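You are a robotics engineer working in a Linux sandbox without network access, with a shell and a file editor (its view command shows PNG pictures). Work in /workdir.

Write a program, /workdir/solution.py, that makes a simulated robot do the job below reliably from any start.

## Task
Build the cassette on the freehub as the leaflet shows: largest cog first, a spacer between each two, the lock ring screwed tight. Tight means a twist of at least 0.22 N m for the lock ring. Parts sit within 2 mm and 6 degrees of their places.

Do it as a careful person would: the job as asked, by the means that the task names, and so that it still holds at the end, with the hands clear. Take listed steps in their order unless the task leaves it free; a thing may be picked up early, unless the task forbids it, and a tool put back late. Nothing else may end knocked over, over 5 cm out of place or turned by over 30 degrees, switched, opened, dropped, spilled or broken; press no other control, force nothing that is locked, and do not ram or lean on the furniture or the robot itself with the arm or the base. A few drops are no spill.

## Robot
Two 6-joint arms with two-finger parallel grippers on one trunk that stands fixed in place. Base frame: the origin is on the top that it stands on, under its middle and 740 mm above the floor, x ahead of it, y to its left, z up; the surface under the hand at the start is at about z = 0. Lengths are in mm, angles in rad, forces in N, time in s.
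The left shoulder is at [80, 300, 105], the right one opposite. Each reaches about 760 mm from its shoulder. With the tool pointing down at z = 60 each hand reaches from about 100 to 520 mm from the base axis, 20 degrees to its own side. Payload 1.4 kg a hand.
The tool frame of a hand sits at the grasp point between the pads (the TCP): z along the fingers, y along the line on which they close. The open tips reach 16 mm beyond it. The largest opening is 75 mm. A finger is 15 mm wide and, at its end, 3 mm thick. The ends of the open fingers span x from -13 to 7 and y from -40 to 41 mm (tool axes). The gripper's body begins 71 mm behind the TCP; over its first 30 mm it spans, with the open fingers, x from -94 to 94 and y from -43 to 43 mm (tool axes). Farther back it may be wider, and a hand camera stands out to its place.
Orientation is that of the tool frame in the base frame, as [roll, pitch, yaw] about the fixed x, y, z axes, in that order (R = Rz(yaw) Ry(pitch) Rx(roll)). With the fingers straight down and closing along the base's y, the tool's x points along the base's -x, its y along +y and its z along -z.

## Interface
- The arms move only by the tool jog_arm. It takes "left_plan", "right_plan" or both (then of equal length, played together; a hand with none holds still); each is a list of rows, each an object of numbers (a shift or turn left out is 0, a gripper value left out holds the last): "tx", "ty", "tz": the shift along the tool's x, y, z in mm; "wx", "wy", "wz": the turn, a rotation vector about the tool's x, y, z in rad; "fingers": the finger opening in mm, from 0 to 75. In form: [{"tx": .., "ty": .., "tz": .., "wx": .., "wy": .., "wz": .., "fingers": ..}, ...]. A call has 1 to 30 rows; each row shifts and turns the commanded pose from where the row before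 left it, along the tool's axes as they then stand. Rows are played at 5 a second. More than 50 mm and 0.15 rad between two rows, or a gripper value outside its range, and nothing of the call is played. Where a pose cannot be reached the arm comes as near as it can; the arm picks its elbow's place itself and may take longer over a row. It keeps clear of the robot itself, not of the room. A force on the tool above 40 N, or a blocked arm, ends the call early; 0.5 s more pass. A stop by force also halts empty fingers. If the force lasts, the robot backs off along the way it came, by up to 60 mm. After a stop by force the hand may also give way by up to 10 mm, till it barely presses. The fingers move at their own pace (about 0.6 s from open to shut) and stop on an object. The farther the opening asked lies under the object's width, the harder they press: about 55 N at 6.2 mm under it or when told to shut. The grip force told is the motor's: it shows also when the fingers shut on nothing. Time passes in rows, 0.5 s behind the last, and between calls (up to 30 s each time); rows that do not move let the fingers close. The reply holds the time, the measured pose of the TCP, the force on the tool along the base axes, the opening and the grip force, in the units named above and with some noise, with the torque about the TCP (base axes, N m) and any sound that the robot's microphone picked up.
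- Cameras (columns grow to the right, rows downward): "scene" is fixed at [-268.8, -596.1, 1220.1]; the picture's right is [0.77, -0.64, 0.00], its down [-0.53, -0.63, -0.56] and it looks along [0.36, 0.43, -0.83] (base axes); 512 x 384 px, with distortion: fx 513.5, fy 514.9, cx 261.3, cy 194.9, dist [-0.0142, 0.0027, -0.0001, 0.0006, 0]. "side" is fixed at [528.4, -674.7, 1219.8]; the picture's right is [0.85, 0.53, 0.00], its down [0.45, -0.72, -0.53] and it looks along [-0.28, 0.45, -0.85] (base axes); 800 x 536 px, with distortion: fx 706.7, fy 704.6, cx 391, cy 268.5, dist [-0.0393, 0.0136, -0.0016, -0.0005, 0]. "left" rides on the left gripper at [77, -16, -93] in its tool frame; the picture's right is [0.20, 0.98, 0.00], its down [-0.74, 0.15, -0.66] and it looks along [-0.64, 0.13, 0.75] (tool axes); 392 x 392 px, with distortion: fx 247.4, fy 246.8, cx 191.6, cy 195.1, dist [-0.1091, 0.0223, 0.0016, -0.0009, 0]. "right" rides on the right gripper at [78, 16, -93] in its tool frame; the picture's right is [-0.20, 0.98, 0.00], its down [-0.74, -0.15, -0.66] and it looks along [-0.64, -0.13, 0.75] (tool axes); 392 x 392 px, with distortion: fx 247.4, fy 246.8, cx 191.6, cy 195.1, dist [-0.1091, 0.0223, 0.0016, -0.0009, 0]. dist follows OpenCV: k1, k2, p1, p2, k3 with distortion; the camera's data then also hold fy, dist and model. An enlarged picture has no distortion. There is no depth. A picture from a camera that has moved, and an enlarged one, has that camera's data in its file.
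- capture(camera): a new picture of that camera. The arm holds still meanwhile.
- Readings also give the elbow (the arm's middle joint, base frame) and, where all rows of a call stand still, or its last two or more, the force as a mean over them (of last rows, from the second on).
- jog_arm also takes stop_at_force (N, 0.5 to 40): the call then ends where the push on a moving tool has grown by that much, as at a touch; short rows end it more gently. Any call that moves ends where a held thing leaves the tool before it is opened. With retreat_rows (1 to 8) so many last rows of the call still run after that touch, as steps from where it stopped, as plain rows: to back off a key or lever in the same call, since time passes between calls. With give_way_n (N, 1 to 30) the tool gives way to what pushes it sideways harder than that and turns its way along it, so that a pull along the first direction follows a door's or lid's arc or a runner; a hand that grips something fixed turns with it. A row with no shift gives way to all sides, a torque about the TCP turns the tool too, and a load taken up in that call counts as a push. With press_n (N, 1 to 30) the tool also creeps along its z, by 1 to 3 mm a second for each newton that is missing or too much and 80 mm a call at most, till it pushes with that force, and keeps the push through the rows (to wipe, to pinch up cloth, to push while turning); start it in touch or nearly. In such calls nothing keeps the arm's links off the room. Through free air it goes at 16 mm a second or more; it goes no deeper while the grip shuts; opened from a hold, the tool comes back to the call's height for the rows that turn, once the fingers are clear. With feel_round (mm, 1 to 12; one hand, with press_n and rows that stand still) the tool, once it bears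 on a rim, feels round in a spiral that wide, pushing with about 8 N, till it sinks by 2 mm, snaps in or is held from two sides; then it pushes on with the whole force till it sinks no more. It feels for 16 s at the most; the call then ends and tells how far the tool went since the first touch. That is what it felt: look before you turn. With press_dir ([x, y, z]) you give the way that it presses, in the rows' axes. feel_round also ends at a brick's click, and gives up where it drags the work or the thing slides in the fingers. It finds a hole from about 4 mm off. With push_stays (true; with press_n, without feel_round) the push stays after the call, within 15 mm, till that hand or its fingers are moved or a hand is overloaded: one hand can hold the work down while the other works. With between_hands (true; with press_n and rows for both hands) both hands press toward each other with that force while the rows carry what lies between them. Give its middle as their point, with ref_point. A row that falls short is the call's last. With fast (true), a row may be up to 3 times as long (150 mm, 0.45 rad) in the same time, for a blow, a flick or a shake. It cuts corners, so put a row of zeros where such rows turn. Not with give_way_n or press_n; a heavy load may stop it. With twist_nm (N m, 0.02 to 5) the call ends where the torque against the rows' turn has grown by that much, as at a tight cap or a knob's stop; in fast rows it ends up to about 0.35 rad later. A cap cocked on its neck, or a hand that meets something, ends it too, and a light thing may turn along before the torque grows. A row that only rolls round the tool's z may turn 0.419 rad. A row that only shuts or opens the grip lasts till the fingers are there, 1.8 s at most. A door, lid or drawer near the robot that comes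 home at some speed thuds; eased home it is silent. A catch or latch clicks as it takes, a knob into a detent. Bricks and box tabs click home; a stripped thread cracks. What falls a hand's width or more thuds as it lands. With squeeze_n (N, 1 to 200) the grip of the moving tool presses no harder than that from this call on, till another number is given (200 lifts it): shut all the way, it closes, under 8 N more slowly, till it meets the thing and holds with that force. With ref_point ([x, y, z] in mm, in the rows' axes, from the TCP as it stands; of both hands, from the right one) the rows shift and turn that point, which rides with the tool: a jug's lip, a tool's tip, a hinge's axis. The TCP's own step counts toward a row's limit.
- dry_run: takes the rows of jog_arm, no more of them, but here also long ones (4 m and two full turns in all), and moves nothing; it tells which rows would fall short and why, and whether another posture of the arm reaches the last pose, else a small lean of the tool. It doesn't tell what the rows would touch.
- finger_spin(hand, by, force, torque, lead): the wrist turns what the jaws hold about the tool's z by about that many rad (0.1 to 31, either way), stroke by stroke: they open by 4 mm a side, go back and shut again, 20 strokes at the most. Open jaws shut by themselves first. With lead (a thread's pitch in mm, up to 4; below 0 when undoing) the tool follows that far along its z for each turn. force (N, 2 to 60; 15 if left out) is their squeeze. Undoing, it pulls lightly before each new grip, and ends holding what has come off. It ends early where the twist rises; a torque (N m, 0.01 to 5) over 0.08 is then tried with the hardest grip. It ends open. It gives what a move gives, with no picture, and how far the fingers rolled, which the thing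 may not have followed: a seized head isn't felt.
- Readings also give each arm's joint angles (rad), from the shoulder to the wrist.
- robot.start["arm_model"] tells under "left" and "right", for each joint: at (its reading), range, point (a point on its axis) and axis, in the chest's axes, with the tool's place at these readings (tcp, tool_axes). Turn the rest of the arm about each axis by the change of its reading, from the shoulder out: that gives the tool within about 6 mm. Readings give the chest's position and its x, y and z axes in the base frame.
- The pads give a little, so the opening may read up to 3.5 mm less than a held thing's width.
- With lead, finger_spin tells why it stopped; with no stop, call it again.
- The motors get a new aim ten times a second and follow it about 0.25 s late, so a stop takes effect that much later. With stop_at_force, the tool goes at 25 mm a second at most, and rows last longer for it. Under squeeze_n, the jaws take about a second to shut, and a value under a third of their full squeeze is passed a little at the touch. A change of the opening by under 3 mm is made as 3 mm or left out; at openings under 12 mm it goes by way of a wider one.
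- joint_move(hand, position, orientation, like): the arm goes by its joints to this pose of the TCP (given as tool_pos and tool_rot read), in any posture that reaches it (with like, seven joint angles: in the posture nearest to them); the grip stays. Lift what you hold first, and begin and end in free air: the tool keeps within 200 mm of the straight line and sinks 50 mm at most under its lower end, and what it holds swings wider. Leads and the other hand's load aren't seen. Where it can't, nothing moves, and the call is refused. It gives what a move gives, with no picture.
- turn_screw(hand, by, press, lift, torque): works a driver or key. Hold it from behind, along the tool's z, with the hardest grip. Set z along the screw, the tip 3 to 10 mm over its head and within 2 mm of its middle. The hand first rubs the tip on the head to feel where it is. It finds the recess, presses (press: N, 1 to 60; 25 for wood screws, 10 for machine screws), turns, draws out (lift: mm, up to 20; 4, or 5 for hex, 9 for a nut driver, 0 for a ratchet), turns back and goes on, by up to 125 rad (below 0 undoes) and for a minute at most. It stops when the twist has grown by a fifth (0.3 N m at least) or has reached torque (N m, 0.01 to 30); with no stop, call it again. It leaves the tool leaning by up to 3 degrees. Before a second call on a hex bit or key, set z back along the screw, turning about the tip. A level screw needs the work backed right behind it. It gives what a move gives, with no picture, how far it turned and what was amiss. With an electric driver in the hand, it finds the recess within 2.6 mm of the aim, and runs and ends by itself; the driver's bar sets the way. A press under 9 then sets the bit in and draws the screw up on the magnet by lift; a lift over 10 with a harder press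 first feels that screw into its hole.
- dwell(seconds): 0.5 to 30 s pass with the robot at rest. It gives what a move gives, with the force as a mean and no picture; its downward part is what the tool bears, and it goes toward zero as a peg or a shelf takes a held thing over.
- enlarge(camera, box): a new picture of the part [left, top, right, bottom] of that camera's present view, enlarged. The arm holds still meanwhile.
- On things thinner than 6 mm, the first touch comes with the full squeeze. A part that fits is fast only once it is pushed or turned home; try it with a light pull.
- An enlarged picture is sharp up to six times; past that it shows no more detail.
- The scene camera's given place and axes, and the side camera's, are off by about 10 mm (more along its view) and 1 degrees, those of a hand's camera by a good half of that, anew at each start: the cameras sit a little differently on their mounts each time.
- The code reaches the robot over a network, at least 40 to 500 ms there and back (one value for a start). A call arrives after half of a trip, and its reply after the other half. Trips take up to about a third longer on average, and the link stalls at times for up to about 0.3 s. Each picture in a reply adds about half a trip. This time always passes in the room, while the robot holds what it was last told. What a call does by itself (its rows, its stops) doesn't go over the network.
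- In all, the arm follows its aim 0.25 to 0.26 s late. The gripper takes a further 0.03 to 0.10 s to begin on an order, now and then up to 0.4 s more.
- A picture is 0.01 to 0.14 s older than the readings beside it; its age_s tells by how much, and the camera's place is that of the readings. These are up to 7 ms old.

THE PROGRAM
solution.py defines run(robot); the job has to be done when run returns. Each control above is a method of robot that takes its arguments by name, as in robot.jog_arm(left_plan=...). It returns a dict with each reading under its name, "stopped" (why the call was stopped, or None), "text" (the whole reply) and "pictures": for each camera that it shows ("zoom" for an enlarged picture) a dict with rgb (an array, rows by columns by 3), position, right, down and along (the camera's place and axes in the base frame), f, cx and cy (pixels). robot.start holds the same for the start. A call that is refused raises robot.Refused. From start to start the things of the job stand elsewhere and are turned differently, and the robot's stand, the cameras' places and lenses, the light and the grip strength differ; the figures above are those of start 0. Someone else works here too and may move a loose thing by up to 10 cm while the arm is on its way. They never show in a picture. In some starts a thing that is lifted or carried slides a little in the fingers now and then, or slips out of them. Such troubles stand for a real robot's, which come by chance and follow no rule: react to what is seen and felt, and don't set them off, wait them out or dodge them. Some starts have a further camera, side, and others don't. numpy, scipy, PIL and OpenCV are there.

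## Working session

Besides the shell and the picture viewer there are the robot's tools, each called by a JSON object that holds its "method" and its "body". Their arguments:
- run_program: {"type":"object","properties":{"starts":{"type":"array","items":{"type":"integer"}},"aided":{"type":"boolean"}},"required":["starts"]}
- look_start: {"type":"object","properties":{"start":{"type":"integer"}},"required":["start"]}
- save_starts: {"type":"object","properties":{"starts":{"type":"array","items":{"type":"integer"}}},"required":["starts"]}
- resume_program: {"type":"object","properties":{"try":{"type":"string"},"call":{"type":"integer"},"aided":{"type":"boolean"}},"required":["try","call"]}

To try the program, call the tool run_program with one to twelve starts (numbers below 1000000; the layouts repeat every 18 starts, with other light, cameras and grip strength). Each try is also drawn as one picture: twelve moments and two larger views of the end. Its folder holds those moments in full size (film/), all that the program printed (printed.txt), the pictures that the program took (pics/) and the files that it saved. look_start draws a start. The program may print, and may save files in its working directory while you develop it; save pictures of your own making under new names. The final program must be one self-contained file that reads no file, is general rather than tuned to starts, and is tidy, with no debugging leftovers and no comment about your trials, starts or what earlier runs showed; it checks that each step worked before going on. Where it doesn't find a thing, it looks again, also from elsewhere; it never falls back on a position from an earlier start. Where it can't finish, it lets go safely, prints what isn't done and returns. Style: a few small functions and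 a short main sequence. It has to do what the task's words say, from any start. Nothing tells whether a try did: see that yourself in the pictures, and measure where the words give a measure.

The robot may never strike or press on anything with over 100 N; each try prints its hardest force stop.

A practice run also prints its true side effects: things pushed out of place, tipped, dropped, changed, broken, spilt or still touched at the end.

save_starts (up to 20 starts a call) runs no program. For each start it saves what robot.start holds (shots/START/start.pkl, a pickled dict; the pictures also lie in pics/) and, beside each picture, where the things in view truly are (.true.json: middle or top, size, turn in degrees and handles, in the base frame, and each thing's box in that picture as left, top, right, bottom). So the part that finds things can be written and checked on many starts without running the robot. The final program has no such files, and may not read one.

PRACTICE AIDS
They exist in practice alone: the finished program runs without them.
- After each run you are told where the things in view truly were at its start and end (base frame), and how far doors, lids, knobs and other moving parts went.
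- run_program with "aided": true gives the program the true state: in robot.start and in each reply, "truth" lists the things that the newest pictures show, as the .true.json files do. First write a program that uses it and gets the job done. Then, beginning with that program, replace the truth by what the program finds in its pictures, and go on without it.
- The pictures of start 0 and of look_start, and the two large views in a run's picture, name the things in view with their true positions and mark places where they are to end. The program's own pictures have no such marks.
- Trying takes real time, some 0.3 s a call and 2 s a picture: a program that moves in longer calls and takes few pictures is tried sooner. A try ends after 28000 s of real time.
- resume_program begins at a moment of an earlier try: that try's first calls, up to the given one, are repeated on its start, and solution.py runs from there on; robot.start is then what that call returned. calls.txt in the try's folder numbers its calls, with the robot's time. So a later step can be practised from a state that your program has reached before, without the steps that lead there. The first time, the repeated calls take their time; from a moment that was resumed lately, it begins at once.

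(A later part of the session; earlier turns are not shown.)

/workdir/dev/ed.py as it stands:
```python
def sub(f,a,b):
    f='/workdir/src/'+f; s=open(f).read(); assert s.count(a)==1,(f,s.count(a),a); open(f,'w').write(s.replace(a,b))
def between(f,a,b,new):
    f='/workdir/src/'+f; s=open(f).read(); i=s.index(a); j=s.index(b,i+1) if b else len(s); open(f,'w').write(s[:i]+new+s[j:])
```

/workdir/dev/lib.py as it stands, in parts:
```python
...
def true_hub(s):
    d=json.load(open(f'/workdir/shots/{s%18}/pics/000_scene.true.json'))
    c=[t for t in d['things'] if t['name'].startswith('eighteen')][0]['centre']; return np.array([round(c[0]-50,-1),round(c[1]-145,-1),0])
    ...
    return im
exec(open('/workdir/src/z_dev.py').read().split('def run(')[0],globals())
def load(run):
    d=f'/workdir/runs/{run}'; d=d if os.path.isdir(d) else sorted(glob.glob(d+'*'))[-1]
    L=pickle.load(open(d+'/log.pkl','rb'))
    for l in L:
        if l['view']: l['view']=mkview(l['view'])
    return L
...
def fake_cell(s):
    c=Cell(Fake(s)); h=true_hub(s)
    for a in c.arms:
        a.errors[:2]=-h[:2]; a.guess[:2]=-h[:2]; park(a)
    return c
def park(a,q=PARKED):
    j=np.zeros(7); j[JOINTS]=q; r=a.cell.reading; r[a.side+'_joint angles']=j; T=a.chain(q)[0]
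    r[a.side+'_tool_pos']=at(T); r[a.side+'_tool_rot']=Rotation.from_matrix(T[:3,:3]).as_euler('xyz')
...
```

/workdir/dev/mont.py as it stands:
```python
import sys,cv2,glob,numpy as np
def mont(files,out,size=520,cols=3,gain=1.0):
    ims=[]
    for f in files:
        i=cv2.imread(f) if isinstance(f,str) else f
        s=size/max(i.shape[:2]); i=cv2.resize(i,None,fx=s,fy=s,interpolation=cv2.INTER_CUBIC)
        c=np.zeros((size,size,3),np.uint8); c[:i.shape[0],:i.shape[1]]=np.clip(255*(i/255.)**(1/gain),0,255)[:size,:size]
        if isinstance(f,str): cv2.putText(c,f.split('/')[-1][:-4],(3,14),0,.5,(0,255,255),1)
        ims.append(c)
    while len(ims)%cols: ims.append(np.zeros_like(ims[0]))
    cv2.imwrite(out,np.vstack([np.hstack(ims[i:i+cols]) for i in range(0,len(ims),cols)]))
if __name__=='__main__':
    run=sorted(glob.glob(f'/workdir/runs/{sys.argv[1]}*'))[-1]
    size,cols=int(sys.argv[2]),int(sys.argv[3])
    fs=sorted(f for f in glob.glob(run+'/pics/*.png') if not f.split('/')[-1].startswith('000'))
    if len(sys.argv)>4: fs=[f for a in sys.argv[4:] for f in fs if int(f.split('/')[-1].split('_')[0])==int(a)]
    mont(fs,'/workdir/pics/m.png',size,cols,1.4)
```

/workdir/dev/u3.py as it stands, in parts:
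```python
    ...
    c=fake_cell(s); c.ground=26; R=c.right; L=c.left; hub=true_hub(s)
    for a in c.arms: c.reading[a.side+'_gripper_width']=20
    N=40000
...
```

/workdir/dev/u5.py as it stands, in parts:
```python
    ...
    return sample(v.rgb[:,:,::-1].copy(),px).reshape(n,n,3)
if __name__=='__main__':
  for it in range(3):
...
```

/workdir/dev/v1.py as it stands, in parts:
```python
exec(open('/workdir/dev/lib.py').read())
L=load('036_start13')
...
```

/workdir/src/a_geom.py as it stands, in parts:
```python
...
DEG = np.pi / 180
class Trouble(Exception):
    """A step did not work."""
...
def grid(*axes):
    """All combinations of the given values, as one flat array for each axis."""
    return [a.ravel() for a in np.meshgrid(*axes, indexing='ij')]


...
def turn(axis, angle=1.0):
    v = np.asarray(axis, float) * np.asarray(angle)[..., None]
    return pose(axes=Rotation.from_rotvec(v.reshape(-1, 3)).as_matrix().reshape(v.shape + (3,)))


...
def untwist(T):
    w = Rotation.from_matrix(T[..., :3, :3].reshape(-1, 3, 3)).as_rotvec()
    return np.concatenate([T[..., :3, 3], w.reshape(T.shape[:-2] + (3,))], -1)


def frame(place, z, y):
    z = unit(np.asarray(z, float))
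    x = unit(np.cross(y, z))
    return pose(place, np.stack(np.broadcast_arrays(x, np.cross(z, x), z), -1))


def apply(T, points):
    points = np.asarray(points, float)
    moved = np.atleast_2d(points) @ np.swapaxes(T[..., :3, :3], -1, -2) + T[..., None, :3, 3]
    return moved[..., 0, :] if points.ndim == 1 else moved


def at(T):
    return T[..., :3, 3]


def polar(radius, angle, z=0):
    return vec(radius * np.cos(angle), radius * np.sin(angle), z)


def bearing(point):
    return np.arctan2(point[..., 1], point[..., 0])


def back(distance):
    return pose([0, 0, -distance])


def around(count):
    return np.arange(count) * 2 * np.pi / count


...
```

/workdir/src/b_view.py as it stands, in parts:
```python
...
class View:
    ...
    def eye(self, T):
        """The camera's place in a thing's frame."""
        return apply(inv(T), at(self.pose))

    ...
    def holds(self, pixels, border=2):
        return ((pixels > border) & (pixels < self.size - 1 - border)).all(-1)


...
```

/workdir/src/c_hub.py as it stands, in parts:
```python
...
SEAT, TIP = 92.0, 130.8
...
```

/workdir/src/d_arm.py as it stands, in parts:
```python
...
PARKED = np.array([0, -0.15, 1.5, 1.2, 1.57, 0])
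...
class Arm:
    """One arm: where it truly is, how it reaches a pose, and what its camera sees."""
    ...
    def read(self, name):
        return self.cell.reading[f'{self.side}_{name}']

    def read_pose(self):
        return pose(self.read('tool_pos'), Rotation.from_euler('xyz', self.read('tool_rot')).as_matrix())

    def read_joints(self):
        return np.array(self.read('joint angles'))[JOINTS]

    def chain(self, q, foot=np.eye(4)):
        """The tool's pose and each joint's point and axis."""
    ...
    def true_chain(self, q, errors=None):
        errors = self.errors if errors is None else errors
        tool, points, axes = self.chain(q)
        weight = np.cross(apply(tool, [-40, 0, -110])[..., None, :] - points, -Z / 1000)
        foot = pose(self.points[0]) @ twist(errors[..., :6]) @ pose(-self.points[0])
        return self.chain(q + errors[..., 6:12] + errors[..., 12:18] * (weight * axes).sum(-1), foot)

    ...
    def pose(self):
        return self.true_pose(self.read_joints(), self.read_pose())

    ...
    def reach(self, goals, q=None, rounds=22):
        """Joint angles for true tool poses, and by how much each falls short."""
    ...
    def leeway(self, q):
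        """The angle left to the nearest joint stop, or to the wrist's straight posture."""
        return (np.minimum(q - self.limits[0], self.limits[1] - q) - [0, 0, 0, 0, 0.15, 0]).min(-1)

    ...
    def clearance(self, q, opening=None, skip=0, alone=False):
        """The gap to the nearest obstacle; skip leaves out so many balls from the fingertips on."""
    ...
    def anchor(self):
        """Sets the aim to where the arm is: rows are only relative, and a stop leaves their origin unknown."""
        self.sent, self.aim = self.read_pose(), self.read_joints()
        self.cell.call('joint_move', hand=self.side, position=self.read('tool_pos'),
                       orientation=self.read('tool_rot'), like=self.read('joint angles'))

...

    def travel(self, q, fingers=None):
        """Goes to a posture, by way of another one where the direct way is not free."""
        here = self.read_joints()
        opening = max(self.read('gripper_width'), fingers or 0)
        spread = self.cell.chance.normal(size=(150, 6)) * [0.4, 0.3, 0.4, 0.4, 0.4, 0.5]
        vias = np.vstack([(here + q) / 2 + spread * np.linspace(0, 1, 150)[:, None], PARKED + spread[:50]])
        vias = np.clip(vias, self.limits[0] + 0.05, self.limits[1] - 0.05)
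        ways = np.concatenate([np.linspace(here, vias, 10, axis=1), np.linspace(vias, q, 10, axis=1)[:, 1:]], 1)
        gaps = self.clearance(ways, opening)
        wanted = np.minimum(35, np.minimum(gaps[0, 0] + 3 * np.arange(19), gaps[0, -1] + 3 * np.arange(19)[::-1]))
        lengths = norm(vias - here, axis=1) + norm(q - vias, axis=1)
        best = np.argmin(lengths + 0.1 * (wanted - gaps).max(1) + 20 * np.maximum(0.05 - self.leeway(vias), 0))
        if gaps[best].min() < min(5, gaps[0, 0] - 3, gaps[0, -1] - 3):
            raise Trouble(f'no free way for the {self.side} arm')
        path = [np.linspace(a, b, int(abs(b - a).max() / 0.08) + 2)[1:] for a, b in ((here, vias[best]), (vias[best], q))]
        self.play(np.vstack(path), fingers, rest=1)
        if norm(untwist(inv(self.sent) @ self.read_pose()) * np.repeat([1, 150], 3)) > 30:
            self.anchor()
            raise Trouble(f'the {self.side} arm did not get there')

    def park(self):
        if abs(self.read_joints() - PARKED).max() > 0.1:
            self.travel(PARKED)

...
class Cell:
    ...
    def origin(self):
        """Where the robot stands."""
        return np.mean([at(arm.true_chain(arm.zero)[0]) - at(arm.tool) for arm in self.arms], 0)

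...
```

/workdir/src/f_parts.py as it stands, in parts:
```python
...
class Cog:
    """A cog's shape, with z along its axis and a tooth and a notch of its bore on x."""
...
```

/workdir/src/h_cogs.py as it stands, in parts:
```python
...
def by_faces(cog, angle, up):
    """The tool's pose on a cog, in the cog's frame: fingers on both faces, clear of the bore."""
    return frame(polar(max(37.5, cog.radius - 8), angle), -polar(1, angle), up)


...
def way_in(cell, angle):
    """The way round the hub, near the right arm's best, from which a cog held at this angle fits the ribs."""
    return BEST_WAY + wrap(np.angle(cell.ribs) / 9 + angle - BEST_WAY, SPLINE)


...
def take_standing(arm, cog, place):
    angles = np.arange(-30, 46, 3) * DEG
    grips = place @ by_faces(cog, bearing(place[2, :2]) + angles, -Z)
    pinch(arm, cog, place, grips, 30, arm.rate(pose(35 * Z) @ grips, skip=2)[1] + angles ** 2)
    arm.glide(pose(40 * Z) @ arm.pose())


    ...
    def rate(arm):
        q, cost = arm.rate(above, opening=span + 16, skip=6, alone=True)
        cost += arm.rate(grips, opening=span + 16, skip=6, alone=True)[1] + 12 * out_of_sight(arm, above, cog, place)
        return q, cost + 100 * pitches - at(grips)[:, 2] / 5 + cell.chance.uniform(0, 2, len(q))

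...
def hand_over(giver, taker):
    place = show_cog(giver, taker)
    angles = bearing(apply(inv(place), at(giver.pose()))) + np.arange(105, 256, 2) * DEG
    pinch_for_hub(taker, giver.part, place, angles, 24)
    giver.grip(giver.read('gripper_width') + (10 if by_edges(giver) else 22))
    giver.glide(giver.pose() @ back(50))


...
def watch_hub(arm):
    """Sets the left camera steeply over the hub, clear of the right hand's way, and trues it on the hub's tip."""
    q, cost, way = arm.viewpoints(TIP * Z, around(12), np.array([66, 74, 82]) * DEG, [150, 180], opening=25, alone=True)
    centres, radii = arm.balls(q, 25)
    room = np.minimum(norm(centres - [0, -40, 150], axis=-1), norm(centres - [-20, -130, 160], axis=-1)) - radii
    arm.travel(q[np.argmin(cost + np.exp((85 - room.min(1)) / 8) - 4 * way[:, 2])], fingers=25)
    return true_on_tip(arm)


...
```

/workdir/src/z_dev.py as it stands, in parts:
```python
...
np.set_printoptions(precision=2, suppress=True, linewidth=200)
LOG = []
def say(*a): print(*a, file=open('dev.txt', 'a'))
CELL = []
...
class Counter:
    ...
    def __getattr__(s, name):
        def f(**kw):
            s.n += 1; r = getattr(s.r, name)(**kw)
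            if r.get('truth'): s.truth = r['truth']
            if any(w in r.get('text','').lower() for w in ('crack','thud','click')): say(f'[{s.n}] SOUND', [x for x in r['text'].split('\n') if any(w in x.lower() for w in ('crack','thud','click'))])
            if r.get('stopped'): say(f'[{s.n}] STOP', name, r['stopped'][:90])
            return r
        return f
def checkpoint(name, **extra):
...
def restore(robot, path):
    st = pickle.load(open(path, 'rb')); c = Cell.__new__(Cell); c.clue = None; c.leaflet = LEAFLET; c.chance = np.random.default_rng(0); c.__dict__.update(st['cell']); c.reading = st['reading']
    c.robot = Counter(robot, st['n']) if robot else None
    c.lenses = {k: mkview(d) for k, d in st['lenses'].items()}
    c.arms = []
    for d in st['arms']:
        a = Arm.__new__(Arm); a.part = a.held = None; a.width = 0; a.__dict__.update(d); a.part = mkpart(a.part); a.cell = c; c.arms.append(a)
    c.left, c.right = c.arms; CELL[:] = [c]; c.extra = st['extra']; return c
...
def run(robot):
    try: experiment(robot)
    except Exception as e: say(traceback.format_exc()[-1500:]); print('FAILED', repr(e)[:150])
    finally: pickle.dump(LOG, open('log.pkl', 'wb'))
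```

View /workdir/pics/m.png

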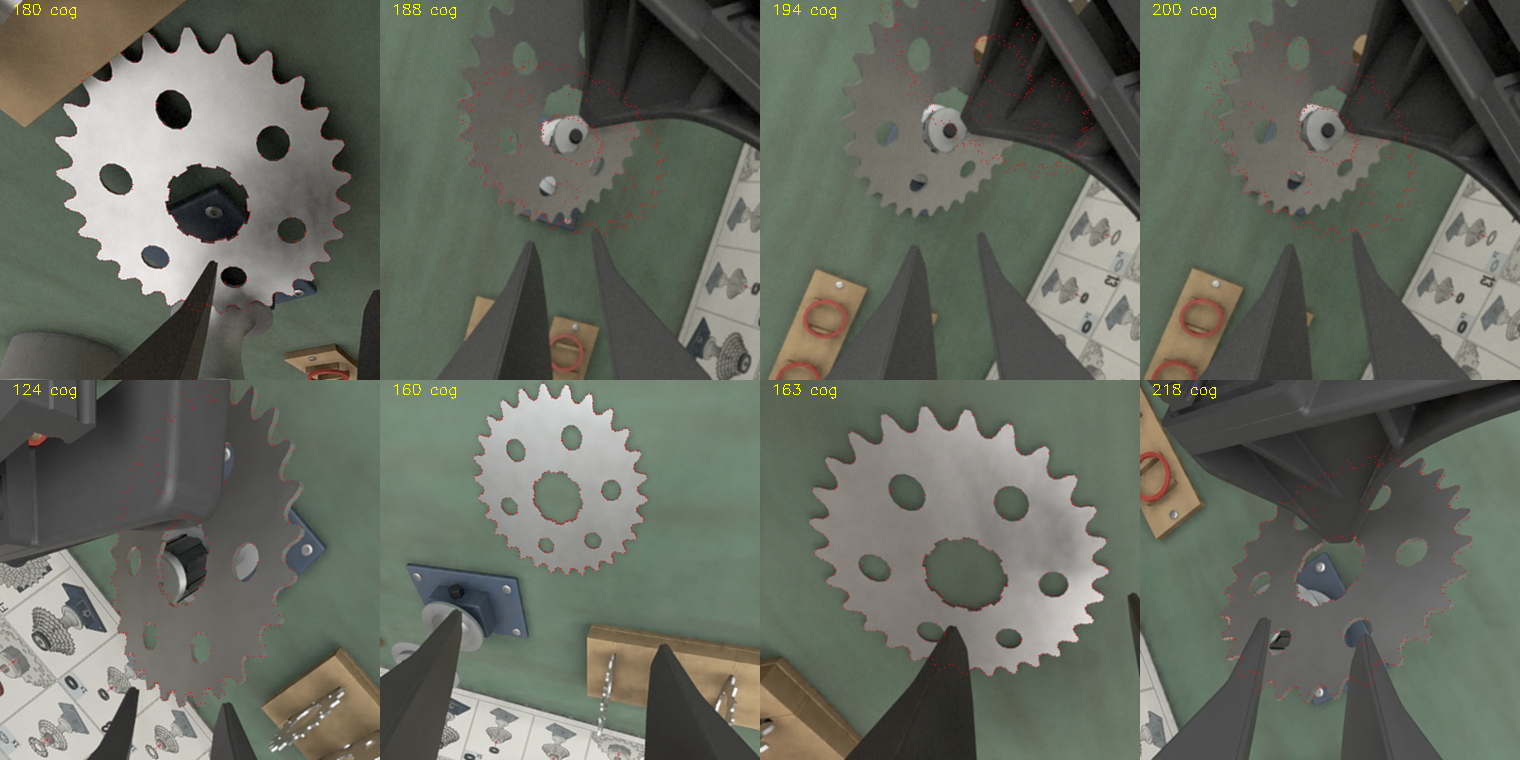

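```bash
cd /workdir; cat > dev/t20.py <<'E'
exec(open('/workdir/dev/lib.py').read())
import types
def simulate(c):
    "replace moves by bookkeeping"
    def play(self,path,fingers=None,rest=0,**o):
        for q in path:
            self.aim=q; self.sent=self.chain(q)[0]; park(self,np.array(q))
            if self.part and c.track is not None: c.track.append((self.load(),np.array(q)))
        if fingers is not None: c.reading[self.side+'_gripper_width']=max(fingers,1.6)
        return True
    Arm.play=play; Arm.anchor=lambda s:None; c.track=None
def summary(c,name):
    P=np.array([at(T) for T,q in c.track]); tl=np.array([np.arccos(abs(T[2,2]))/DEG for T,q in c.track]); Q=np.array([q for T,q in c.track])
    print(f'  {name}: rows {len(P)} len {norm(np.diff(P,axis=0),axis=1).sum():.0f} direct {norm(P[-1]-P[0]):.0f} zmax {P[:,2].max():.0f} x {P[:,0].min():.0f}..{P[:,0].max():.0f} tilt', tl[::max(1,len(tl)//6)].round(), 'dq',(Q[-1]-Q[0]).round(1))
RACK={18:145,24:193,16:245,28:293,14:345,21:393}
def one(s,teeth):
    c=fake_cell(s); simulate(c); c.ground=32; cog=Cog(teeth); c.rack=2*cog.radius+8; c.ribs=np.exp(9j*30*DEG)
    for a in c.arms: a.aim=PARKED; a.sent=a.chain(PARKED)[0]
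    c.stack=SEAT+5.5*[28,24,21,18,16,14].index(teeth)
    place=frame([50,RACK[teeth],cog.radius+7],-Y,Z)
    G=globals(); G['see']=lambda arm,part,guess,span,tilted=False: guess; G['true_on_tip']=lambda arm:np.eye(4)
    take_standing(c.left,cog,place)
    c.track=[]; hand_over(c.left,c.right); n=len(c.track)
    summary(c,f'{teeth} left'); c.track=[]
    watch_hub(c.left); arm=c.right; angle=bearing(at(inv(arm.held)))
    arm.travel(arm.rate(turn(Z,way_in(c,angle))@pose([10,0,165])@turn(Y,-12*DEG)@turn(Z,-angle)@inv(arm.held))[0]); summary(c,f'{teeth} right')
if __name__=='__main__':
  for s in (0,8,14):
    print(s,true_hub(s))
    for t in (28,18,14,21): one(s,t)
E
python3 dev/t20.py
```

```text
0 [240. -50.   0.]
  28 left: rows 19 len 641 direct 252 zmax 452 x -30..88 tilt [89. 89. 85. 77. 70. 64. 60.] dq [ 0.7 -0.4  0.4 -0.7 -0.3 -0.9]
  28 right: rows 20 len 209 direct 79 zmax 199 x -99..-1 tilt [66. 84. 78. 60. 42. 27. 14.] dq [-1.   0.2  0.4 -0.5 -1.1  1.5]
  18 left: rows 18 len 264 direct 159 zmax 233 x -30..50 tilt [87. 83. 85. 88. 78. 68.] dq [ 0.3 -0.8  0.6 -0.7 -0.3 -1.3]
  18 right: rows 22 len 197 direct 80 zmax 227 x -97..-1 tilt [65. 81. 83. 67. 53. 37. 22. 12.] dq [-1.   0.1  0.6 -0.7 -1.2  1.6]
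  14 left: rows 14 len 445 direct 319 zmax 258 x -30..126 tilt [90. 86. 79. 70. 64. 63. 61.] dq [ 1.  -0.5  0.3 -0.7 -0.2 -0.6]
  14 right: rows 21 len 122 direct 78 zmax 206 x -61..-1 tilt [65. 82. 82. 66. 48. 31. 16.] dq [-0.5  0.4 -0.   0.1 -0.4  1.5]
  21 left: rows 22 len 707 direct 358 zmax 439 x -30..136 tilt [89. 84. 78. 72. 67. 64. 61. 60.] dq [ 1.2 -0.5  0.4 -0.7 -0.2 -0.5]
  21 right: rows 22 len 197 direct 80 zmax 227 x -97..-1 tilt [65. 81. 83. 67. 53. 37. 22. 12.] dq [-1.   0.1  0.6 -0.7 -1.2  1.6]
8 [290. -50.   0.]
  28 left: rows 21 len 673 direct 274 zmax 460 x -80..80 tilt [89. 90. 86. 78. 72. 66. 62.] dq [ 0.8 -0.7  0.6 -0.7 -0.3 -0.8]
  28 right: rows 19 len 208 direct 107 zmax 196 x -98..-1 tilt [66. 83. 79. 60. 42. 25. 12.] dq [-1.1  0.3  0.3 -0.5 -1.2  1.4]
  18 left: rows 18 len 302 direct 186 zmax 243 x -80..48 tilt [88. 84. 87. 86. 77. 67.] dq [ 0.4 -0.9  0.7 -0.7 -0.3 -1.2]
  18 right: rows 22 len 178 direct 107 zmax 203 x -107..-1 tilt [65. 79. 87. 73. 59. 42. 25. 12.] dq [-1.   0.4  0.3 -0.6 -1.2  1.5]
  14 left: rows 17 len 506 direct 331 zmax 311 x -80..107 tilt [90. 87. 82. 76. 71. 68. 66. 63. 60.] dq [ 1.  -0.7  0.5 -0.7 -0.2 -0.7]
  14 right: rows 21 len 217 direct 110 zmax 234 x -126..-1 tilt [65. 81. 83. 68. 53. 35. 19.] dq [-1.   0.3  0.4 -0.7 -1.2  1.5]
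  21 left: rows 16 len 545 direct 372 zmax 302 x -80..130 tilt [89. 86. 81. 76. 73. 69. 65. 62.] dq [ 1.1 -0.7  0.5 -0.7 -0.2 -0.5]
  21 right: rows 20 len 222 direct 110 zmax 199 x -123..-1 tilt [66. 84. 77. 59. 42. 27. 14.] dq [-1.   0.3  0.4 -0.7 -1.2  1.5]
14 [290. 150.   0.]
  28 left: rows 22 len 688 direct 458 zmax 364 x -80..136 tilt [88. 82. 73. 62. 49. 49. 55. 60.] dq [ 1.5 -0.7  0.6 -0.7 -0.1 -0.2]
  28 right: rows 28 len 375 direct 157 zmax 339 x -71..29 tilt [63. 76. 90. 79. 59. 38. 19.] dq [-0.4  0.7  0.1 -1.1 -0.6  2. ]
  18 left: rows 15 len 379 direct 328 zmax 210 x -80..74 tilt [90. 89. 87. 84. 80. 74. 67. 60.] dq [ 1.  -0.7  0.5 -0.7 -0.2 -0.7]
  18 right: rows 27 len 189 direct 157 zmax 221 x -77..-1 tilt [64. 80. 83. 66. 48. 31. 16.] dq [-0.4  0.6  0.2 -1.2 -0.7  1.9]
  14 left: rows 23 len 631 direct 513 zmax 241 x -80..106 tilt [87. 81. 79. 76. 73. 70. 66. 62.] dq [ 1.6 -0.9  0.7 -0.8 -0.1 -0.1]
  14 right: rows 27 len 181 direct 158 zmax 208 x -79..-1 tilt [64. 81. 82. 64. 47. 30. 16.] dq [-0.4  0.6  0.2 -1.2 -0.7  1.9]
  21 left: rows 24 len 951 direct 564 zmax 486 x -80..146 tilt [84. 61. 46. 47. 51. 56.] dq [ 1.7 -0.9  0.8 -0.7 -0.1  0. ]
  21 right: rows 27 len 189 direct 158 zmax 227 x -77..-1 tilt [64. 80. 83. 66. 48. 31. 16.] dq [-0.4  0.7  0.1 -1.1 -0.6  2. ]
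```

```bash
cd /workdir; cat > dev/t21.py <<'E'
exec(open('/workdir/dev/lib.py').read())
for s in (0,13,8,4,1,2,14):
    c=fake_cell(s); c.ground=32; c.rack=110
    print(s,true_hub(s), c.left.limits.round(2).tolist() if s==0 else '')
    for arm in c.arms:
      for up in (1,-1):
        ways=np.arange(0,360,10)*DEG; out=[]
        for teeth in (28,14):
            cog=Cog(teeth); held=inv(by_faces(cog,0.,up*Z))
            costs=[]
            for tilt,z,o in ((12,165,10),(12,133,0),(6,103 if teeth==28 else 124,20)):
                T=turn(Z,ways)@pose([o,0,z])@turn(Y,-tilt*DEG)@inv(held)
                q,short=arm.reach(T,rounds=40); costs.append(np.where(short>1,-1,np.minimum(arm.leeway(q),arm.clearance(q,2,skip=6,alone=True)/100)))
            out.append(np.min(costs,0))
        o=np.min(out,0)
        if o.max()>0: print('  ',arm.side,up,{int(round(w/DEG)):round(float(v),2) for w,v in zip(ways,o) if v>0})
E
python3 dev/t21.py
```

```text
0 [240. -50.   0.] [[-2.58, -1.54, 0.03, -1.54, 0.03, -2.06], [3.02, 2.06, 3.05, 1.54, 3.11, 2.06]]
   left 1 {130: 0.1}
   right 1 {260: 0.07}
   right -1 {210: 0.06}
13 [240.  50.   0.] 
   left 1 {150: 0.06}
   right 1 {250: 0.03, 260: 0.16, 270: 0.3, 280: 0.1}
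   right -1 {230: 0.1}
8 [290. -50.   0.] 
   left 1 {130: 0.11, 140: 0.19}
   left -1 {130: 0.02, 140: 0.03, 150: 0.1, 160: 0.13}
   right 1 {250: 0.09, 260: 0.06}
   right -1 {200: 0.1, 210: 0.0}
4 [290.   0.   0.] 
   left 1 {140: 0.04, 150: 0.13}
   left -1 {160: 0.04}
   right 1 {200: 0.04, 250: 0.11, 260: 0.26, 270: 0.07}
   right -1 {210: 0.13, 220: 0.04}
1 [290.  50.   0.] 
   left 1 {150: 0.0, 160: 0.1}
   right 1 {200: 0.13, 210: 0.1, 220: 0.03, 230: 0.02, 240: 0.08, 250: 0.19, 260: 0.33, 270: 0.22, 280: 0.05}
   right -1 {220: 0.19, 230: 0.11, 240: 0.04, 250: 0.02, 260: 0.07}
2 [290. 100.   0.] 
   right 1 {210: 0.27, 220: 0.21, 230: 0.18, 240: 0.22, 250: 0.28, 260: 0.36, 270: 0.36, 280: 0.16}
   right -1 {230: 0.28, 240: 0.22, 250: 0.18, 260: 0.21}
14 [290. 150.   0.] 
   right 1 {200: 0.01, 210: 0.21, 220: 0.32, 230: 0.28, 240: 0.28, 250: 0.32, 260: 0.39, 270: 0.39, 280: 0.27}
   right -1 {220: 0.01, 230: 0.18, 240: 0.3, 250: 0.28, 260: 0.29}
```

```bash
cd /workdir; cat > dev/t22.py <<'E'
exec(open('/workdir/dev/lib.py').read())
c=fake_cell(4); c.ground=32; c.rack=110
cog=Cog(21); A=np.arange(-180,180,5)*DEG
for t in (-30,0,30,60,90):
  n=np.array([-np.cos(t*DEG),0,np.sin(t*DEG)])
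  res=[]
  for x,y,z in zip(*grid([150,180,210,240,270],[0,40],[150,180,210,240])):
    plane=frame(c.origin()+[x,y,z],n,Y); out=[]
    for arm,up in ((c.left,-Z),(c.right,Z)):
        g=plane@by_faces(cog,A,up); ok=np.ones(len(A),bool)
        for b in (0,45):
            q,short=arm.reach(g@back(b),rounds=30); ok&=(short<1)&(arm.leeway(q)>0.12)&(arm.clearance(q,24,skip=0,alone=True)>15)
        out.append(A[ok]/DEG)
    if len(out[0]) and len(out[1]): res.append((min(len(out[1]),2*len(out[0])),(x,y,z),out[0].min(),out[0].max(),len(out[0]),out[1].min(),out[1].max(),len(out[1])))
  print('tilt',t)
  for r in sorted(res,key=lambda r:-r[0])[:6]: print('   ',np.r_[r[1],r[2:]].round().astype(int))
E
python3 dev/t22.py
```

```text
tilt -30
    [240  40 150   5  75  15 -90 -10  17]
    [240  40 180  15  75  13 -95 -15  17]
    [270   0 150   5  60  12 -85  -5  17]
    [270  40 180  10  70  13 -95 -15  17]
    [240   0 150  10  75  14 -85 -10  16]
    [240   0 180  15  75  13 -90 -15  16]
tilt 0
    [150   0 150  20  85  14 -85 -20  14]
    [150  40 150  25  65   9 -85 -20  14]
    [210  40 150  25  75  11 -90 -25  14]
    [210  40 180  30  75  10 -95 -30  14]
    [ 210   40  210   40   75    8 -100  -35   14]
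    [240  40 150  25  75  11 -90 -25  14]
tilt 30
    [150   0 150  35  85  11 -85 -35  11]
    [150  40 150  45  70   6 -85 -35  11]
    [150   0 180  45  90  10 -90 -45  10]
    [ 150    0  240   55  100   10 -100  -55   10]
    [180   0 150  40  85  10 -85 -40  10]
    [180   0 180  45  90  10 -90 -45  10]
tilt 60
    [ 150    0  240   90  100    3 -100  -90    3]
    [ 180    0  240   90  100    3 -100  -90    3]
    [ 210    0  240   95  105    3 -105  -95    3]
    [ 240    0  240   95  105    3 -105  -95    3]
    [ 270    0  240  100  110    3 -110 -100    3]
    [180   0 210  90  95   2 -95 -90   2]
tilt 90
    [ 270    0  240  100  145   10 -145 -100   10]
    [ 270   40  240  105  155   11 -135  -90   10]
    [ 240    0  240   95  135    9 -135  -95    9]
    [ 240   40  240  105  145    8 -125  -90    8]
    [ 210    0  240   95  125    7 -125  -95    7]
    [ 210   40  240  105  140    5 -115  -85    7]
```

```bash
cd /workdir; for d in runs/02[67]* runs/035*; do echo -n "$(basename $d): "; grep -E "\] (down|shut)" $d/dev.txt | grep -B1 -E "spacer|lock" | grep -v "^--" | sed -E "s/.*'lift': ([-0-9.]+), 'off': \[.*, ([-0-9.]+)\].*/(\1|\2)/; s/.*'w': ([0-9.]+).*/\1/" | cut -c1-14| tr '\n' ' '; echo; done; grep -h "'way'" runs/035*/dev.txt | sed -E "s/.*'way': ([0-9]+).*'pitch': ([0-9]+).*'cost': ([0-9.]+).*/\1,\2,\3/" | tr '\n' ' '; grep -h trouble runs/035*/dev.txt | cut -c1-100
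```

```text
026_start10: [134] down {'m 41.5 [216] down {'m 41.5 [306] down {'m 41.3 [390] down {'m 41.5 [474] down {'m 41.5 [557] down {'m 43.7 
026_start11: [128] down {'m 41.9 [212] down {'m 41.8 [306] down {'m 41.9 [379] down {'m 41.9 [471] down {'m 41.9 [567] down {'m 43.6 
026_start12: [125] down {'m 41.6 [212] down {'m 41.3 [303] down {'m 41.6 [395] down {'m 41.6 [480] down {'m 41.6 [581] down {'m 43.4 
026_start16: [121] down {'m 41.8 [200] down {'m 41.8 [289] down {'m 41.8 [381] down {'m 41.8 [457] down {'m 41.8 [534] down {'m 43.5 
026_start7: [117] down {'m 41.6 [201] down {'m 41.6 [299] down {'m 41.4 [399] down {'m 46.7 [414] down {'m 41.6 [492] down {'m 41.4 [724] down {'m 43.5 
026_start9: [125] down {'m 41.5 [207] down {'m 41.5 [302] down {'m 41.5 [391] down {'m 46.4 [406] down {'m 46.4 [414] down {'m 46.7 [429] down {'m 46.4 [441] down {'m 46.4 [453] down {'m 46.7 [470] down {'m 41.5 [568] down {'m 41.5 [648] down {'m 43.5 
027_start36: (1.0|0.73) 41.2 (1.0|-1.43) 46.8 (2.5|-1.52) 41.4 (0.0|0.57) 41.4 (0.0|-0.17) 41.6 (0.0|-0.89) 41.6 (0.0|0.15) 43.6 
027_start37: (0.0|-0.64) 41.5 (0.0|-1.15) 41.5 (0.0|0.07) 41.5 (1.0|-1.26) 41.3 (1.0|-0.81) 41.5 (0.0|1.17) 43.7 
027_start38: (0.0|-0.41) 41.4 (0.0|0.01) 41.6 (0.0|-0.32) 41.6 (0.0|-0.81) 41.6 
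027_start39: (0.0|0.32) 41.4 (1.0|1.06) 41.7 (0.0|0.77) 41.4 (1.0|0.6) 41.4 (0.0|-0.2) 41.4 (0.0|-1.29) 43.5 
027_start40: (0.0|-1.26) 41.6 (0.0|1.35) 41.6 (1.0|-0.96) 46.7 (2.5|-0.02) 41.5 (0.0|-1.11) 41.6 (1.0|0.38) 41.6 (0.0|-0.33) 43.6 
027_start41: 
027_start42: (0.0|-0.61) 41.9 (0.0|0.4) 41.9 (1.0|-0.14) 41.9 (1.0|-1.32) 41.9 (1.0|0.06) 41.9 (0.0|-0.59) 43.5 
027_start44: (0.0|-0.29) 41.5 (0.0|0.32) 41.8 (0.0|0.58) 41.8 (0.0|1.06) 41.8 (0.0|0.03) 41.8 (0.0|0.86) 43.5 
027_start49: (0.0|-0.21) 41.6 (1.0|-1.42) 46.9 (2.5|-0.6) 41.6 (1.0|0.3) 41.6 (0.0|0.38) 41.6 (0.0|-0.12) 41.6 (0.0|0.31) 43.7 
027_start50: (0.0|0.16) 41.6 (0.0|0.19) 41.6 (0.0|0.3) 41.6 (1.0|1.44) 41.0 (0.0|0.21) 41.6 (0.0|-0.76) 43.6 
027_start51: (0.0|-1.51) 42.0 (1.0|-0.33) 41.8 (0.0|0.25) 41.8 (0.0|-0.29) 42.0 (0.0|-0.53) 42.0 (1.0|0.01) 43.3 
027_start53: (0.0|0.75) 41.9 (0.0|0.56) 41.9 (0.0|-0.32) 41.9 (0.0|-1.2) 41.9 (0.0|0.99) 41.9 (1.0|0.16) 43.5 
035_start100: (1.0|-0.71) 46.5 (2.5|-0.03) 41.5 (0.0|-0.82) 41.5 (0.0|-0.05) 41.5 (0.0|-1.12) 41.5 (1.0|0.01) 41.5 (0.0|-1.15) 43.4 
035_start101: (0.0|0.46) 41.9 (0.0|-1.05) 41.9 (0.0|0.64) 41.9 (0.0|-0.99) 41.9 (0.0|-0.5) 41.9 (0.0|0.69) 43.5 
035_start102: (1.0|0.55) 41.4 (0.0|-1.52) 41.9 (1.0|1.16) 41.9 (0.0|-1.51) 41.9 (0.0|-0.23) 41.9 (1.0|-0.19) 43.4 
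035_start104: (0.0|-0.79) 41.6 (0.0|-1.32) 41.6 (0.0|0.87) 41.6 (1.0|1.3) 41.3 (0.0|0.98) 41.6 (0.0|0.94) 43.8 
270,21,0.44 270,21,0.89 270,21,0.82 270,21,0.07 90,21,0.36 90,21,0.04 270,18,1.22 270,18,0.06 270,18,0.07 270,18,0.4 90,18,0.02 90,18,0.02 90,21,0.55 270,21,1.15 270,21,0.39 270,21,1.78 270,21,0.04 280,21,7.91 270,30,1.64 270,30,0.92 270,30,0.45 270,30,0.92 290,30,0.63 270,30,0.19 [326] trouble {'why': 'the left arm: stopped in row 4 (left hand): the held thing left the tool; the
[317] trouble {'why': 'the right arm: stopped in row 8 (right hand): the held thing left the tool; t
[328] trouble {'why': 'the right camera does not see the 18T cog'}
[344] trouble {'why': 'the right camera does not see the 18T cog'}
[360] trouble {'why': 'the right camera does not see the 18T cog'}
[376] trouble {'why': 'the right camera does not see the 18T cog'}
[392] trouble {'why': 'the right camera does not see the 18T cog'}
[408] trouble {'why': 'the right camera does not see the 18T cog'}
[424] trouble {'why': 'the right camera does not see the 18T cog'}
```

```bash
cd /workdir; for d in runs/034*; do echo $d; cut -c1-110 $d/printed.txt; done; grep -c "" runs/035*/dev.txt; grep -h "seated" runs/035*/dev.txt runs/036*/dev.txt | grep spacer | sed -E "s/.*'dz': ([-0-9.]+), 'share': ([0-9.]+).*/\1,\2/" | tr '\n' ' '; grep -h "sink" runs/035*/dev.txt runs/036*/dev.txt | grep lock | cut -c1-120
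```

```text
runs/034_start100
the spacer does not sit on the stack; trying again
The cassette is built and its lock ring is tight.
runs/034_start101
the spacer does not sit on the stack; trying again
the lock ring does not go over the hub; trying again
The cassette is built and its lock ring is tight.
runs/034_start102
the right arm: stopped in row 17 (right hand): the held thing left the tool; the commanded pose is now the mea
the lock ring does not go over the hub; trying again
The cassette is built and its lock ring is tight.
runs/034_start103
the right arm: stopped in row 25 (right hand): the held thing left the tool; the commanded pose is now the mea
the left arm: stopped in row 25 (left hand): the held thing left the tool; the commanded pose is now the measu
the spacer does not sit on the stack; trying again
The cassette is built and its lock ring is tight.
runs/034_start104
the spacer does not sit on the stack; trying again
The cassette is built and its lock ring is tight.
runs/034_start105
The cassette is built and its lock ring is tight.
runs/035_start100/dev.txt:257
runs/035_start101/dev.txt:317
runs/035_start102/dev.txt:245
runs/035_start104/dev.txt:248
0.17,0.84 -0.13,0.9 0.02,0.81 0.37,0.92 -0.01,0.86 0.76,0.89 0.09,0.89 -0.39,0.74 0.01,0.92 -0.08,0.94 0.39,0.97 -0.19,0.84 -0.19,0.8 0.04,0.97 -0.19,0.92 -0.13,0.94 -0.12,0.91 -0.02,0.92 -0.16,0.77 -0.24,0.68 -0.8,0.22 -0.12,0.89 0.03,0.92 0.01,0.95 -0.01,0.83 -0.05,0.81 -0.46,0.77 -0.97,0.2 -0.42,0.78 -0.05,0.84 -0.04,0.73 -0.43,0.78 -0.11,0.87 -0.35,0.2 -0.08,0.86 -0.4,0.89 -0.81,0.89 [556] sink {'name': 'lock ring', 'place': [0.62, 1.64, 132.11], 'F': [2.0, 1.1, 2.6]}
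[679] sink {'name': 'lock ring', 'place': [0.63, 1.8, 131.22], 'F': [1.5, 1.2, 4.4]}
[566] sink {'name': 'lock ring', 'place': [1.07, 2.02, 130.69], 'F': [0.2, 0.5, 3.9]}
[514] sink {'name': 'lock ring', 'place': [1.02, 3.38, 132.04], 'F': [2.4, 2.1, 3.8]}
```

```bash
cd /workdir; mkdir -p dev/old5; cp src/* dev/old5/; cat > dev/e1.py <<'E'
import sys; sys.path.insert(0,'/workdir/dev')
from ed import *
# ---- dev trace
sub('z_dev.py',"            if r.get('truth'): s.truth = r['truth']\n","""            if r.get('truth'): s.truth = r['truth']
            if name == 'jog_arm':
                side = 'left' if 'left_plan' in kw else 'right'
                TRACE.append((s.n, side, [f.name for f in traceback.extract_stack()[-8:-3]], r[side + '_contact_force'], r[side + '_tool_pos'], at(getattr(CELL[0], side).sent).copy(), r[side + '_joint angles']))
""")
sub('z_dev.py',"LOG = []\n","LOG, TRACE = [], []\n")
sub('z_dev.py',"    finally: pickle.dump(LOG, open('log.pkl', 'wb'))","    finally: pickle.dump(LOG, open('log.pkl', 'wb')); pickle.dump(TRACE, open('trace.pkl', 'wb'))")
sub('z_dev.py',"c.clue = None; c.leaflet","c.clue = None; c.tried = []; c.leaflet")

# ---- arm
between('d_arm.py','    def travel(self','    def park(self','''    def vias(self, here, q):
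        """Postures to pass through: round the joints' halfway, round the tool's halfway and round the parked one."""
        spread = self.cell.chance.normal(size=(100, 6)) * np.linspace(0, 1, 100)[:, None]
        start, middle, end = self.true_chain(np.linspace(here, q, 3))[0]
        straight = self.reach(pose((at(start) + at(end)) / 2 + 60 * spread[:, :3], middle[:3, :3]), (here + q) / 2, 8)[0]
        vias = np.vstack([straight, (here + q) / 2 + 0.4 * spread, PARKED + 0.4 * spread[::2]])
        return np.clip(vias, self.limits[0] + 0.05, self.limits[1] - 0.05)

    def travel(self, q, fingers=None):
        """Goes to a posture by a way that is free, and short for what the hand holds."""
        here, opening = self.read_joints(), max(self.read('gripper_width'), fingers or 0)
        vias = self.vias(here, q)
        ways = np.concatenate([np.linspace(here, vias, 10, axis=1), np.linspace(vias, q, 10, axis=1)[:, 1:]], 1)
        gaps, ramp = self.clearance(ways, opening), 3 * np.arange(19)
        wanted = np.minimum(35, np.minimum(gaps[0, 0] + ramp, gaps[0, -1] + ramp[::-1]))
        cost = norm(vias - here, axis=1) + norm(q - vias, axis=1) + 0.1 * (wanted - gaps).max(1)
        if self.part:
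            cost += norm(np.diff(at(self.true_chain(ways)[0] @ self.held), axis=1), axis=2).sum(1) / 100
        blocked = gaps.min(1) < min(5, gaps[0, 0] - 3, gaps[0, -1] - 3)
        if blocked.all():
            raise Trouble(f'no free way for the {self.side} arm')
        via = vias[np.argmin(cost + 20 * np.maximum(0.05 - self.leeway(vias), 0) + 1e3 * blocked)]
        legs = [np.linspace(a, b, int(abs(b - a).max() / 0.08) + 2)[1:] for a, b in ((here, via), (via, q))]
        self.play(np.vstack(legs), fingers, rest=1)
        if norm(untwist(inv(self.sent) @ self.read_pose()) * np.repeat([1, 150], 3)) > 30:
            self.anchor()
            raise Trouble(f'the {self.side} arm did not get there')

''')
E
python3 dev/e1.py; python3 dev/t20.py
```

```text
0 [240. -50.   0.]
  28 left: rows 18 len 277 direct 258 zmax 210 x -30..49 tilt [90. 89. 87. 84. 78. 68.] dq [ 0.7 -0.4  0.4 -0.7 -0.3 -0.9]
  28 right: rows 20 len 136 direct 72 zmax 204 x -63..-1 tilt [66. 82. 81. 63. 46. 29. 15.] dq [-1.   0.2  0.5 -0.5 -1.1  1.5]
  18 left: rows 18 len 165 direct 163 zmax 210 x -30..46 tilt [87. 80. 80. 87. 82. 69.] dq [ 0.3 -0.8  0.6 -0.7 -0.3 -1.3]
  18 right: rows 22 len 138 direct 73 zmax 205 x -62..-1 tilt [65. 80. 84. 68. 52. 37. 22. 12.] dq [-1.   0.1  0.6 -0.7 -1.2  1.6]
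  14 left: rows 16 len 327 direct 314 zmax 210 x -30..55 tilt [90. 90. 88. 85. 82. 77. 71. 64.] dq [ 1.  -0.5  0.3 -0.7 -0.2 -0.7]
  14 right: rows 21 len 109 direct 79 zmax 217 x -48..-1 tilt [65. 80. 84. 68. 50. 32. 17.] dq [-0.5  0.4 -0.   0.1 -0.4  1.5]
  21 left: rows 18 len 384 direct 353 zmax 210 x -30..62 tilt [90. 87. 83. 77. 71. 65.] dq [ 1.2 -0.5  0.4 -0.8 -0.2 -0.5]
  21 right: rows 22 len 138 direct 73 zmax 205 x -62..-1 tilt [65. 80. 84. 68. 52. 37. 22. 12.] dq [-1.   0.1  0.6 -0.7 -1.2  1.6]
8 [290. -50.   0.]
  28 left: rows 19 len 280 direct 269 zmax 210 x -80..48 tilt [89. 85. 82. 83. 88. 75. 60.] dq [ 0.8 -0.7  0.6 -0.8 -0.2 -0.9]
  28 right: rows 21 len 178 direct 107 zmax 202 x -99..-1 tilt [65. 80. 85. 69. 53. 36. 20.] dq [-1.1  0.4  0.3 -0.5 -1.3  1.4]
  18 left: rows 17 len 192 direct 189 zmax 210 x -80..43 tilt [88. 86. 86. 88. 89. 84. 77. 69. 60.] dq [ 0.4 -0.9  0.7 -0.7 -0.3 -1.2]
  18 right: rows 20 len 151 direct 101 zmax 203 x -87..-1 tilt [66. 85. 76. 58. 42. 27. 15.] dq [-1.   0.4  0.4 -0.6 -1.2  1.5]
  14 left: rows 14 len 332 direct 324 zmax 210 x -80..48 tilt [90. 89. 87. 83. 78. 72. 64.] dq [ 1.  -0.6  0.4 -0.7 -0.2 -0.7]
  14 right: rows 22 len 129 direct 100 zmax 202 x -76..-1 tilt [66. 82. 80. 63. 48. 34. 21. 12.] dq [-1.   0.3  0.4 -0.7 -1.2  1.5]
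  21 left: rows 17 len 390 direct 362 zmax 210 x -80..52 tilt [90. 89. 86. 81. 77. 73. 69. 64. 60.] dq [ 1.1 -0.7  0.5 -0.8 -0.2 -0.5]
  21 right: rows 21 len 153 direct 102 zmax 203 x -87..-1 tilt [66. 82. 80. 63. 47. 32. 18.] dq [-1.   0.3  0.4 -0.7 -1.2  1.5]
14 [290. 150.   0.]
  28 left: rows 20 len 513 direct 452 zmax 242 x -80..80 tilt [88. 81. 73. 68. 66. 63. 61.] dq [ 1.5 -0.7  0.6 -0.7 -0.1 -0.2]
  28 right: rows 27 len 174 direct 161 zmax 215 x -79..-1 tilt [64. 82. 80. 62. 46. 30. 16.] dq [-0.4  0.7  0.1 -1.1 -0.6  2. ]
  18 left: rows 14 len 367 direct 325 zmax 210 x -80..73 tilt [89. 89. 89. 84. 77. 71. 64.] dq [ 1.  -0.7  0.5 -0.7 -0.2 -0.6]
  18 right: rows 27 len 171 direct 160 zmax 208 x -79..-1 tilt [64. 81. 81. 62. 46. 30. 16.] dq [-0.4  0.6  0.2 -1.2 -0.7  1.9]
  14 left: rows 24 len 544 direct 505 zmax 210 x -80..62 tilt [89. 84. 78. 71. 66. 62.] dq [ 1.6 -0.9  0.7 -0.8 -0.1 -0.1]
  14 right: rows 27 len 167 direct 161 zmax 206 x -79..-1 tilt [64. 81. 81. 62. 46. 30. 16.] dq [-0.4  0.7  0.2 -1.2 -0.7  1.9]
  21 left: rows 23 len 589 direct 547 zmax 210 x -80..93 tilt [89. 84. 80. 76. 72. 69. 65. 61.] dq [ 1.7 -0.9  0.8 -0.7 -0.   0. ]
  21 right: rows 27 len 170 direct 160 zmax 208 x -79..-1 tilt [64. 82. 80. 62. 46. 30. 16.] dq [-0.4  0.7  0.1 -1.1 -0.6  2. ]
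```

```bash
cd /workdir; python3 - <<'E'
s=open('dev/t20.py').read()
s=s.replace("RACK={","""def rack_gap(c,teeth):
    Q=np.array([q for T,q in c.track]); Q=np.vstack([np.linspace(a,b,4) for a,b in zip(Q[:-1],Q[1:])])
    R=Cog(teeth).radius; P=apply(c.left.true_chain(Q)[0]@c.heldL,polar(R,around(40))).reshape(-1,3); g=999
    for t,y in RACK.items():
        if t<teeth:
            r=Cog(t).radius; d=P-[50,y,r+6]; g=min(g,np.hypot(np.maximum(np.hypot(d[:,0],d[:,2])-r,0),d[:,1]).min())
    hub=np.hypot(np.maximum(norm(P[:,:2],axis=1)-17,0),np.maximum(P[:,2]-135,0)).min()
    return f'rackgap {g:.0f} hubgap {hub:.0f} zmin {P[:,2].min():.0f}'
RACK={""")
s=s.replace("c.track=[]; hand_over(c.left,c.right); n=len(c.track)","c.heldL=c.left.held; c.track=[(c.left.load(),c.left.aim)]; hand_over(c.left,c.right); print('   ',rack_gap(c,teeth),end='')")
s=s.replace("summary(c,f'{teeth} right')","RIGHT and summary(c,f'{teeth} right')").replace("import types","RIGHT=0").replace("for t in (28,18,14,21)","for t in (28,24,21,18,16)").replace(", tl[::max(1,len(tl)//6)].round(), 'dq',(Q[-1]-Q[0]).round(1))",")")
open('dev/t20.py','w').write(s)
E
python3 dev/t20.py; mkdir -p /tmp/keep; cp src/d_arm.py /tmp/keep/; cp dev/old5/d_arm.py src/; python3 dev/t20.py | cut -c1-70; cp /tmp/keep/d_arm.py src/
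```

```text
0 [240. -50.   0.]
    rackgap 3 hubgap 30 zmin 47  28 left: rows 19 len 296 direct 276 zmax 210 x -30..50 tilt
    rackgap 1 hubgap 32 zmin 47  24 left: rows 19 len 209 direct 199 zmax 210 x -30..50 tilt
    rackgap 14 hubgap 43 zmin 47  21 left: rows 19 len 407 direct 372 zmax 210 x -30..62 tilt
    rackgap 100 hubgap 35 zmin 47  18 left: rows 19 len 178 direct 176 zmax 210 x -30..50 tilt
    rackgap 100 hubgap 49 zmin 47  16 left: rows 16 len 256 direct 247 zmax 210 x -30..50 tilt
8 [290. -50.   0.]
    rackgap 0 hubgap 37 zmin 47  28 left: rows 20 len 308 direct 295 zmax 210 x -80..50 tilt
    rackgap 0 hubgap 6 zmin 47  24 left: rows 17 len 250 direct 224 zmax 210 x -80..50 tilt
    rackgap 13 hubgap 58 zmin 47  21 left: rows 18 len 418 direct 385 zmax 210 x -80..52 tilt
    rackgap 100 hubgap 27 zmin 47  18 left: rows 18 len 207 direct 204 zmax 210 x -80..50 tilt
    rackgap 100 hubgap 60 zmin 47  16 left: rows 15 len 273 direct 267 zmax 210 x -80..50 tilt
14 [290. 150.   0.]
    rackgap 11 hubgap 46 zmin 47  28 left: rows 21 len 544 direct 473 zmax 242 x -80..80 tilt
    rackgap 0 hubgap 18 zmin 47  24 left: rows 17 len 435 direct 384 zmax 210 x -80..77 tilt
    rackgap 7 hubgap 28 zmin 47  21 left: rows 24 len 620 direct 571 zmax 210 x -80..93 tilt
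    rackgap 100 hubgap 29 zmin 47  18 left: rows 15 len 395 direct 346 zmax 210 x -80..73 tilt
    rackgap 100 hubgap 30 zmin 47  16 left: rows 20 len 471 direct 435 zmax 210 x -80..56 tilt
0 [240. -50.   0.]
    rackgap 17 hubgap 30 zmin 47  28 left: rows 20 len 681 direct 276 
    rackgap 1 hubgap 37 zmin 47  24 left: rows 20 len 376 direct 199 z
    rackgap 31 hubgap 43 zmin 47  21 left: rows 23 len 740 direct 372 
    rackgap 100 hubgap 20 zmin 47  18 left: rows 19 len 284 direct 176
    rackgap 100 hubgap 52 zmin 47  16 left: rows 17 len 432 direct 247
8 [290. -50.   0.]
    rackgap 16 hubgap 51 zmin 47  28 left: rows 22 len 710 direct 295 
    rackgap 10 hubgap 59 zmin 47  24 left: rows 21 len 687 direct 224 
    rackgap 26 hubgap 62 zmin 47  21 left: rows 17 len 582 direct 385 
    rackgap 100 hubgap 16 zmin 47  18 left: rows 19 len 326 direct 204
    rackgap 100 hubgap 73 zmin 47  16 left: rows 16 len 460 direct 267
14 [290. 150.   0.]
    rackgap 14 hubgap 113 zmin 47  28 left: rows 23 len 720 direct 473
    rackgap 0 hubgap 70 zmin 47  24 left: rows 19 len 506 direct 384 z
    rackgap 47 hubgap 117 zmin 47  21 left: rows 25 len 992 direct 571
    rackgap 100 hubgap 38 zmin 47  18 left: rows 16 len 404 direct 346
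    rackgap 100 hubgap 110 zmin 47  16 left: rows 19 len 643 direct 43
```

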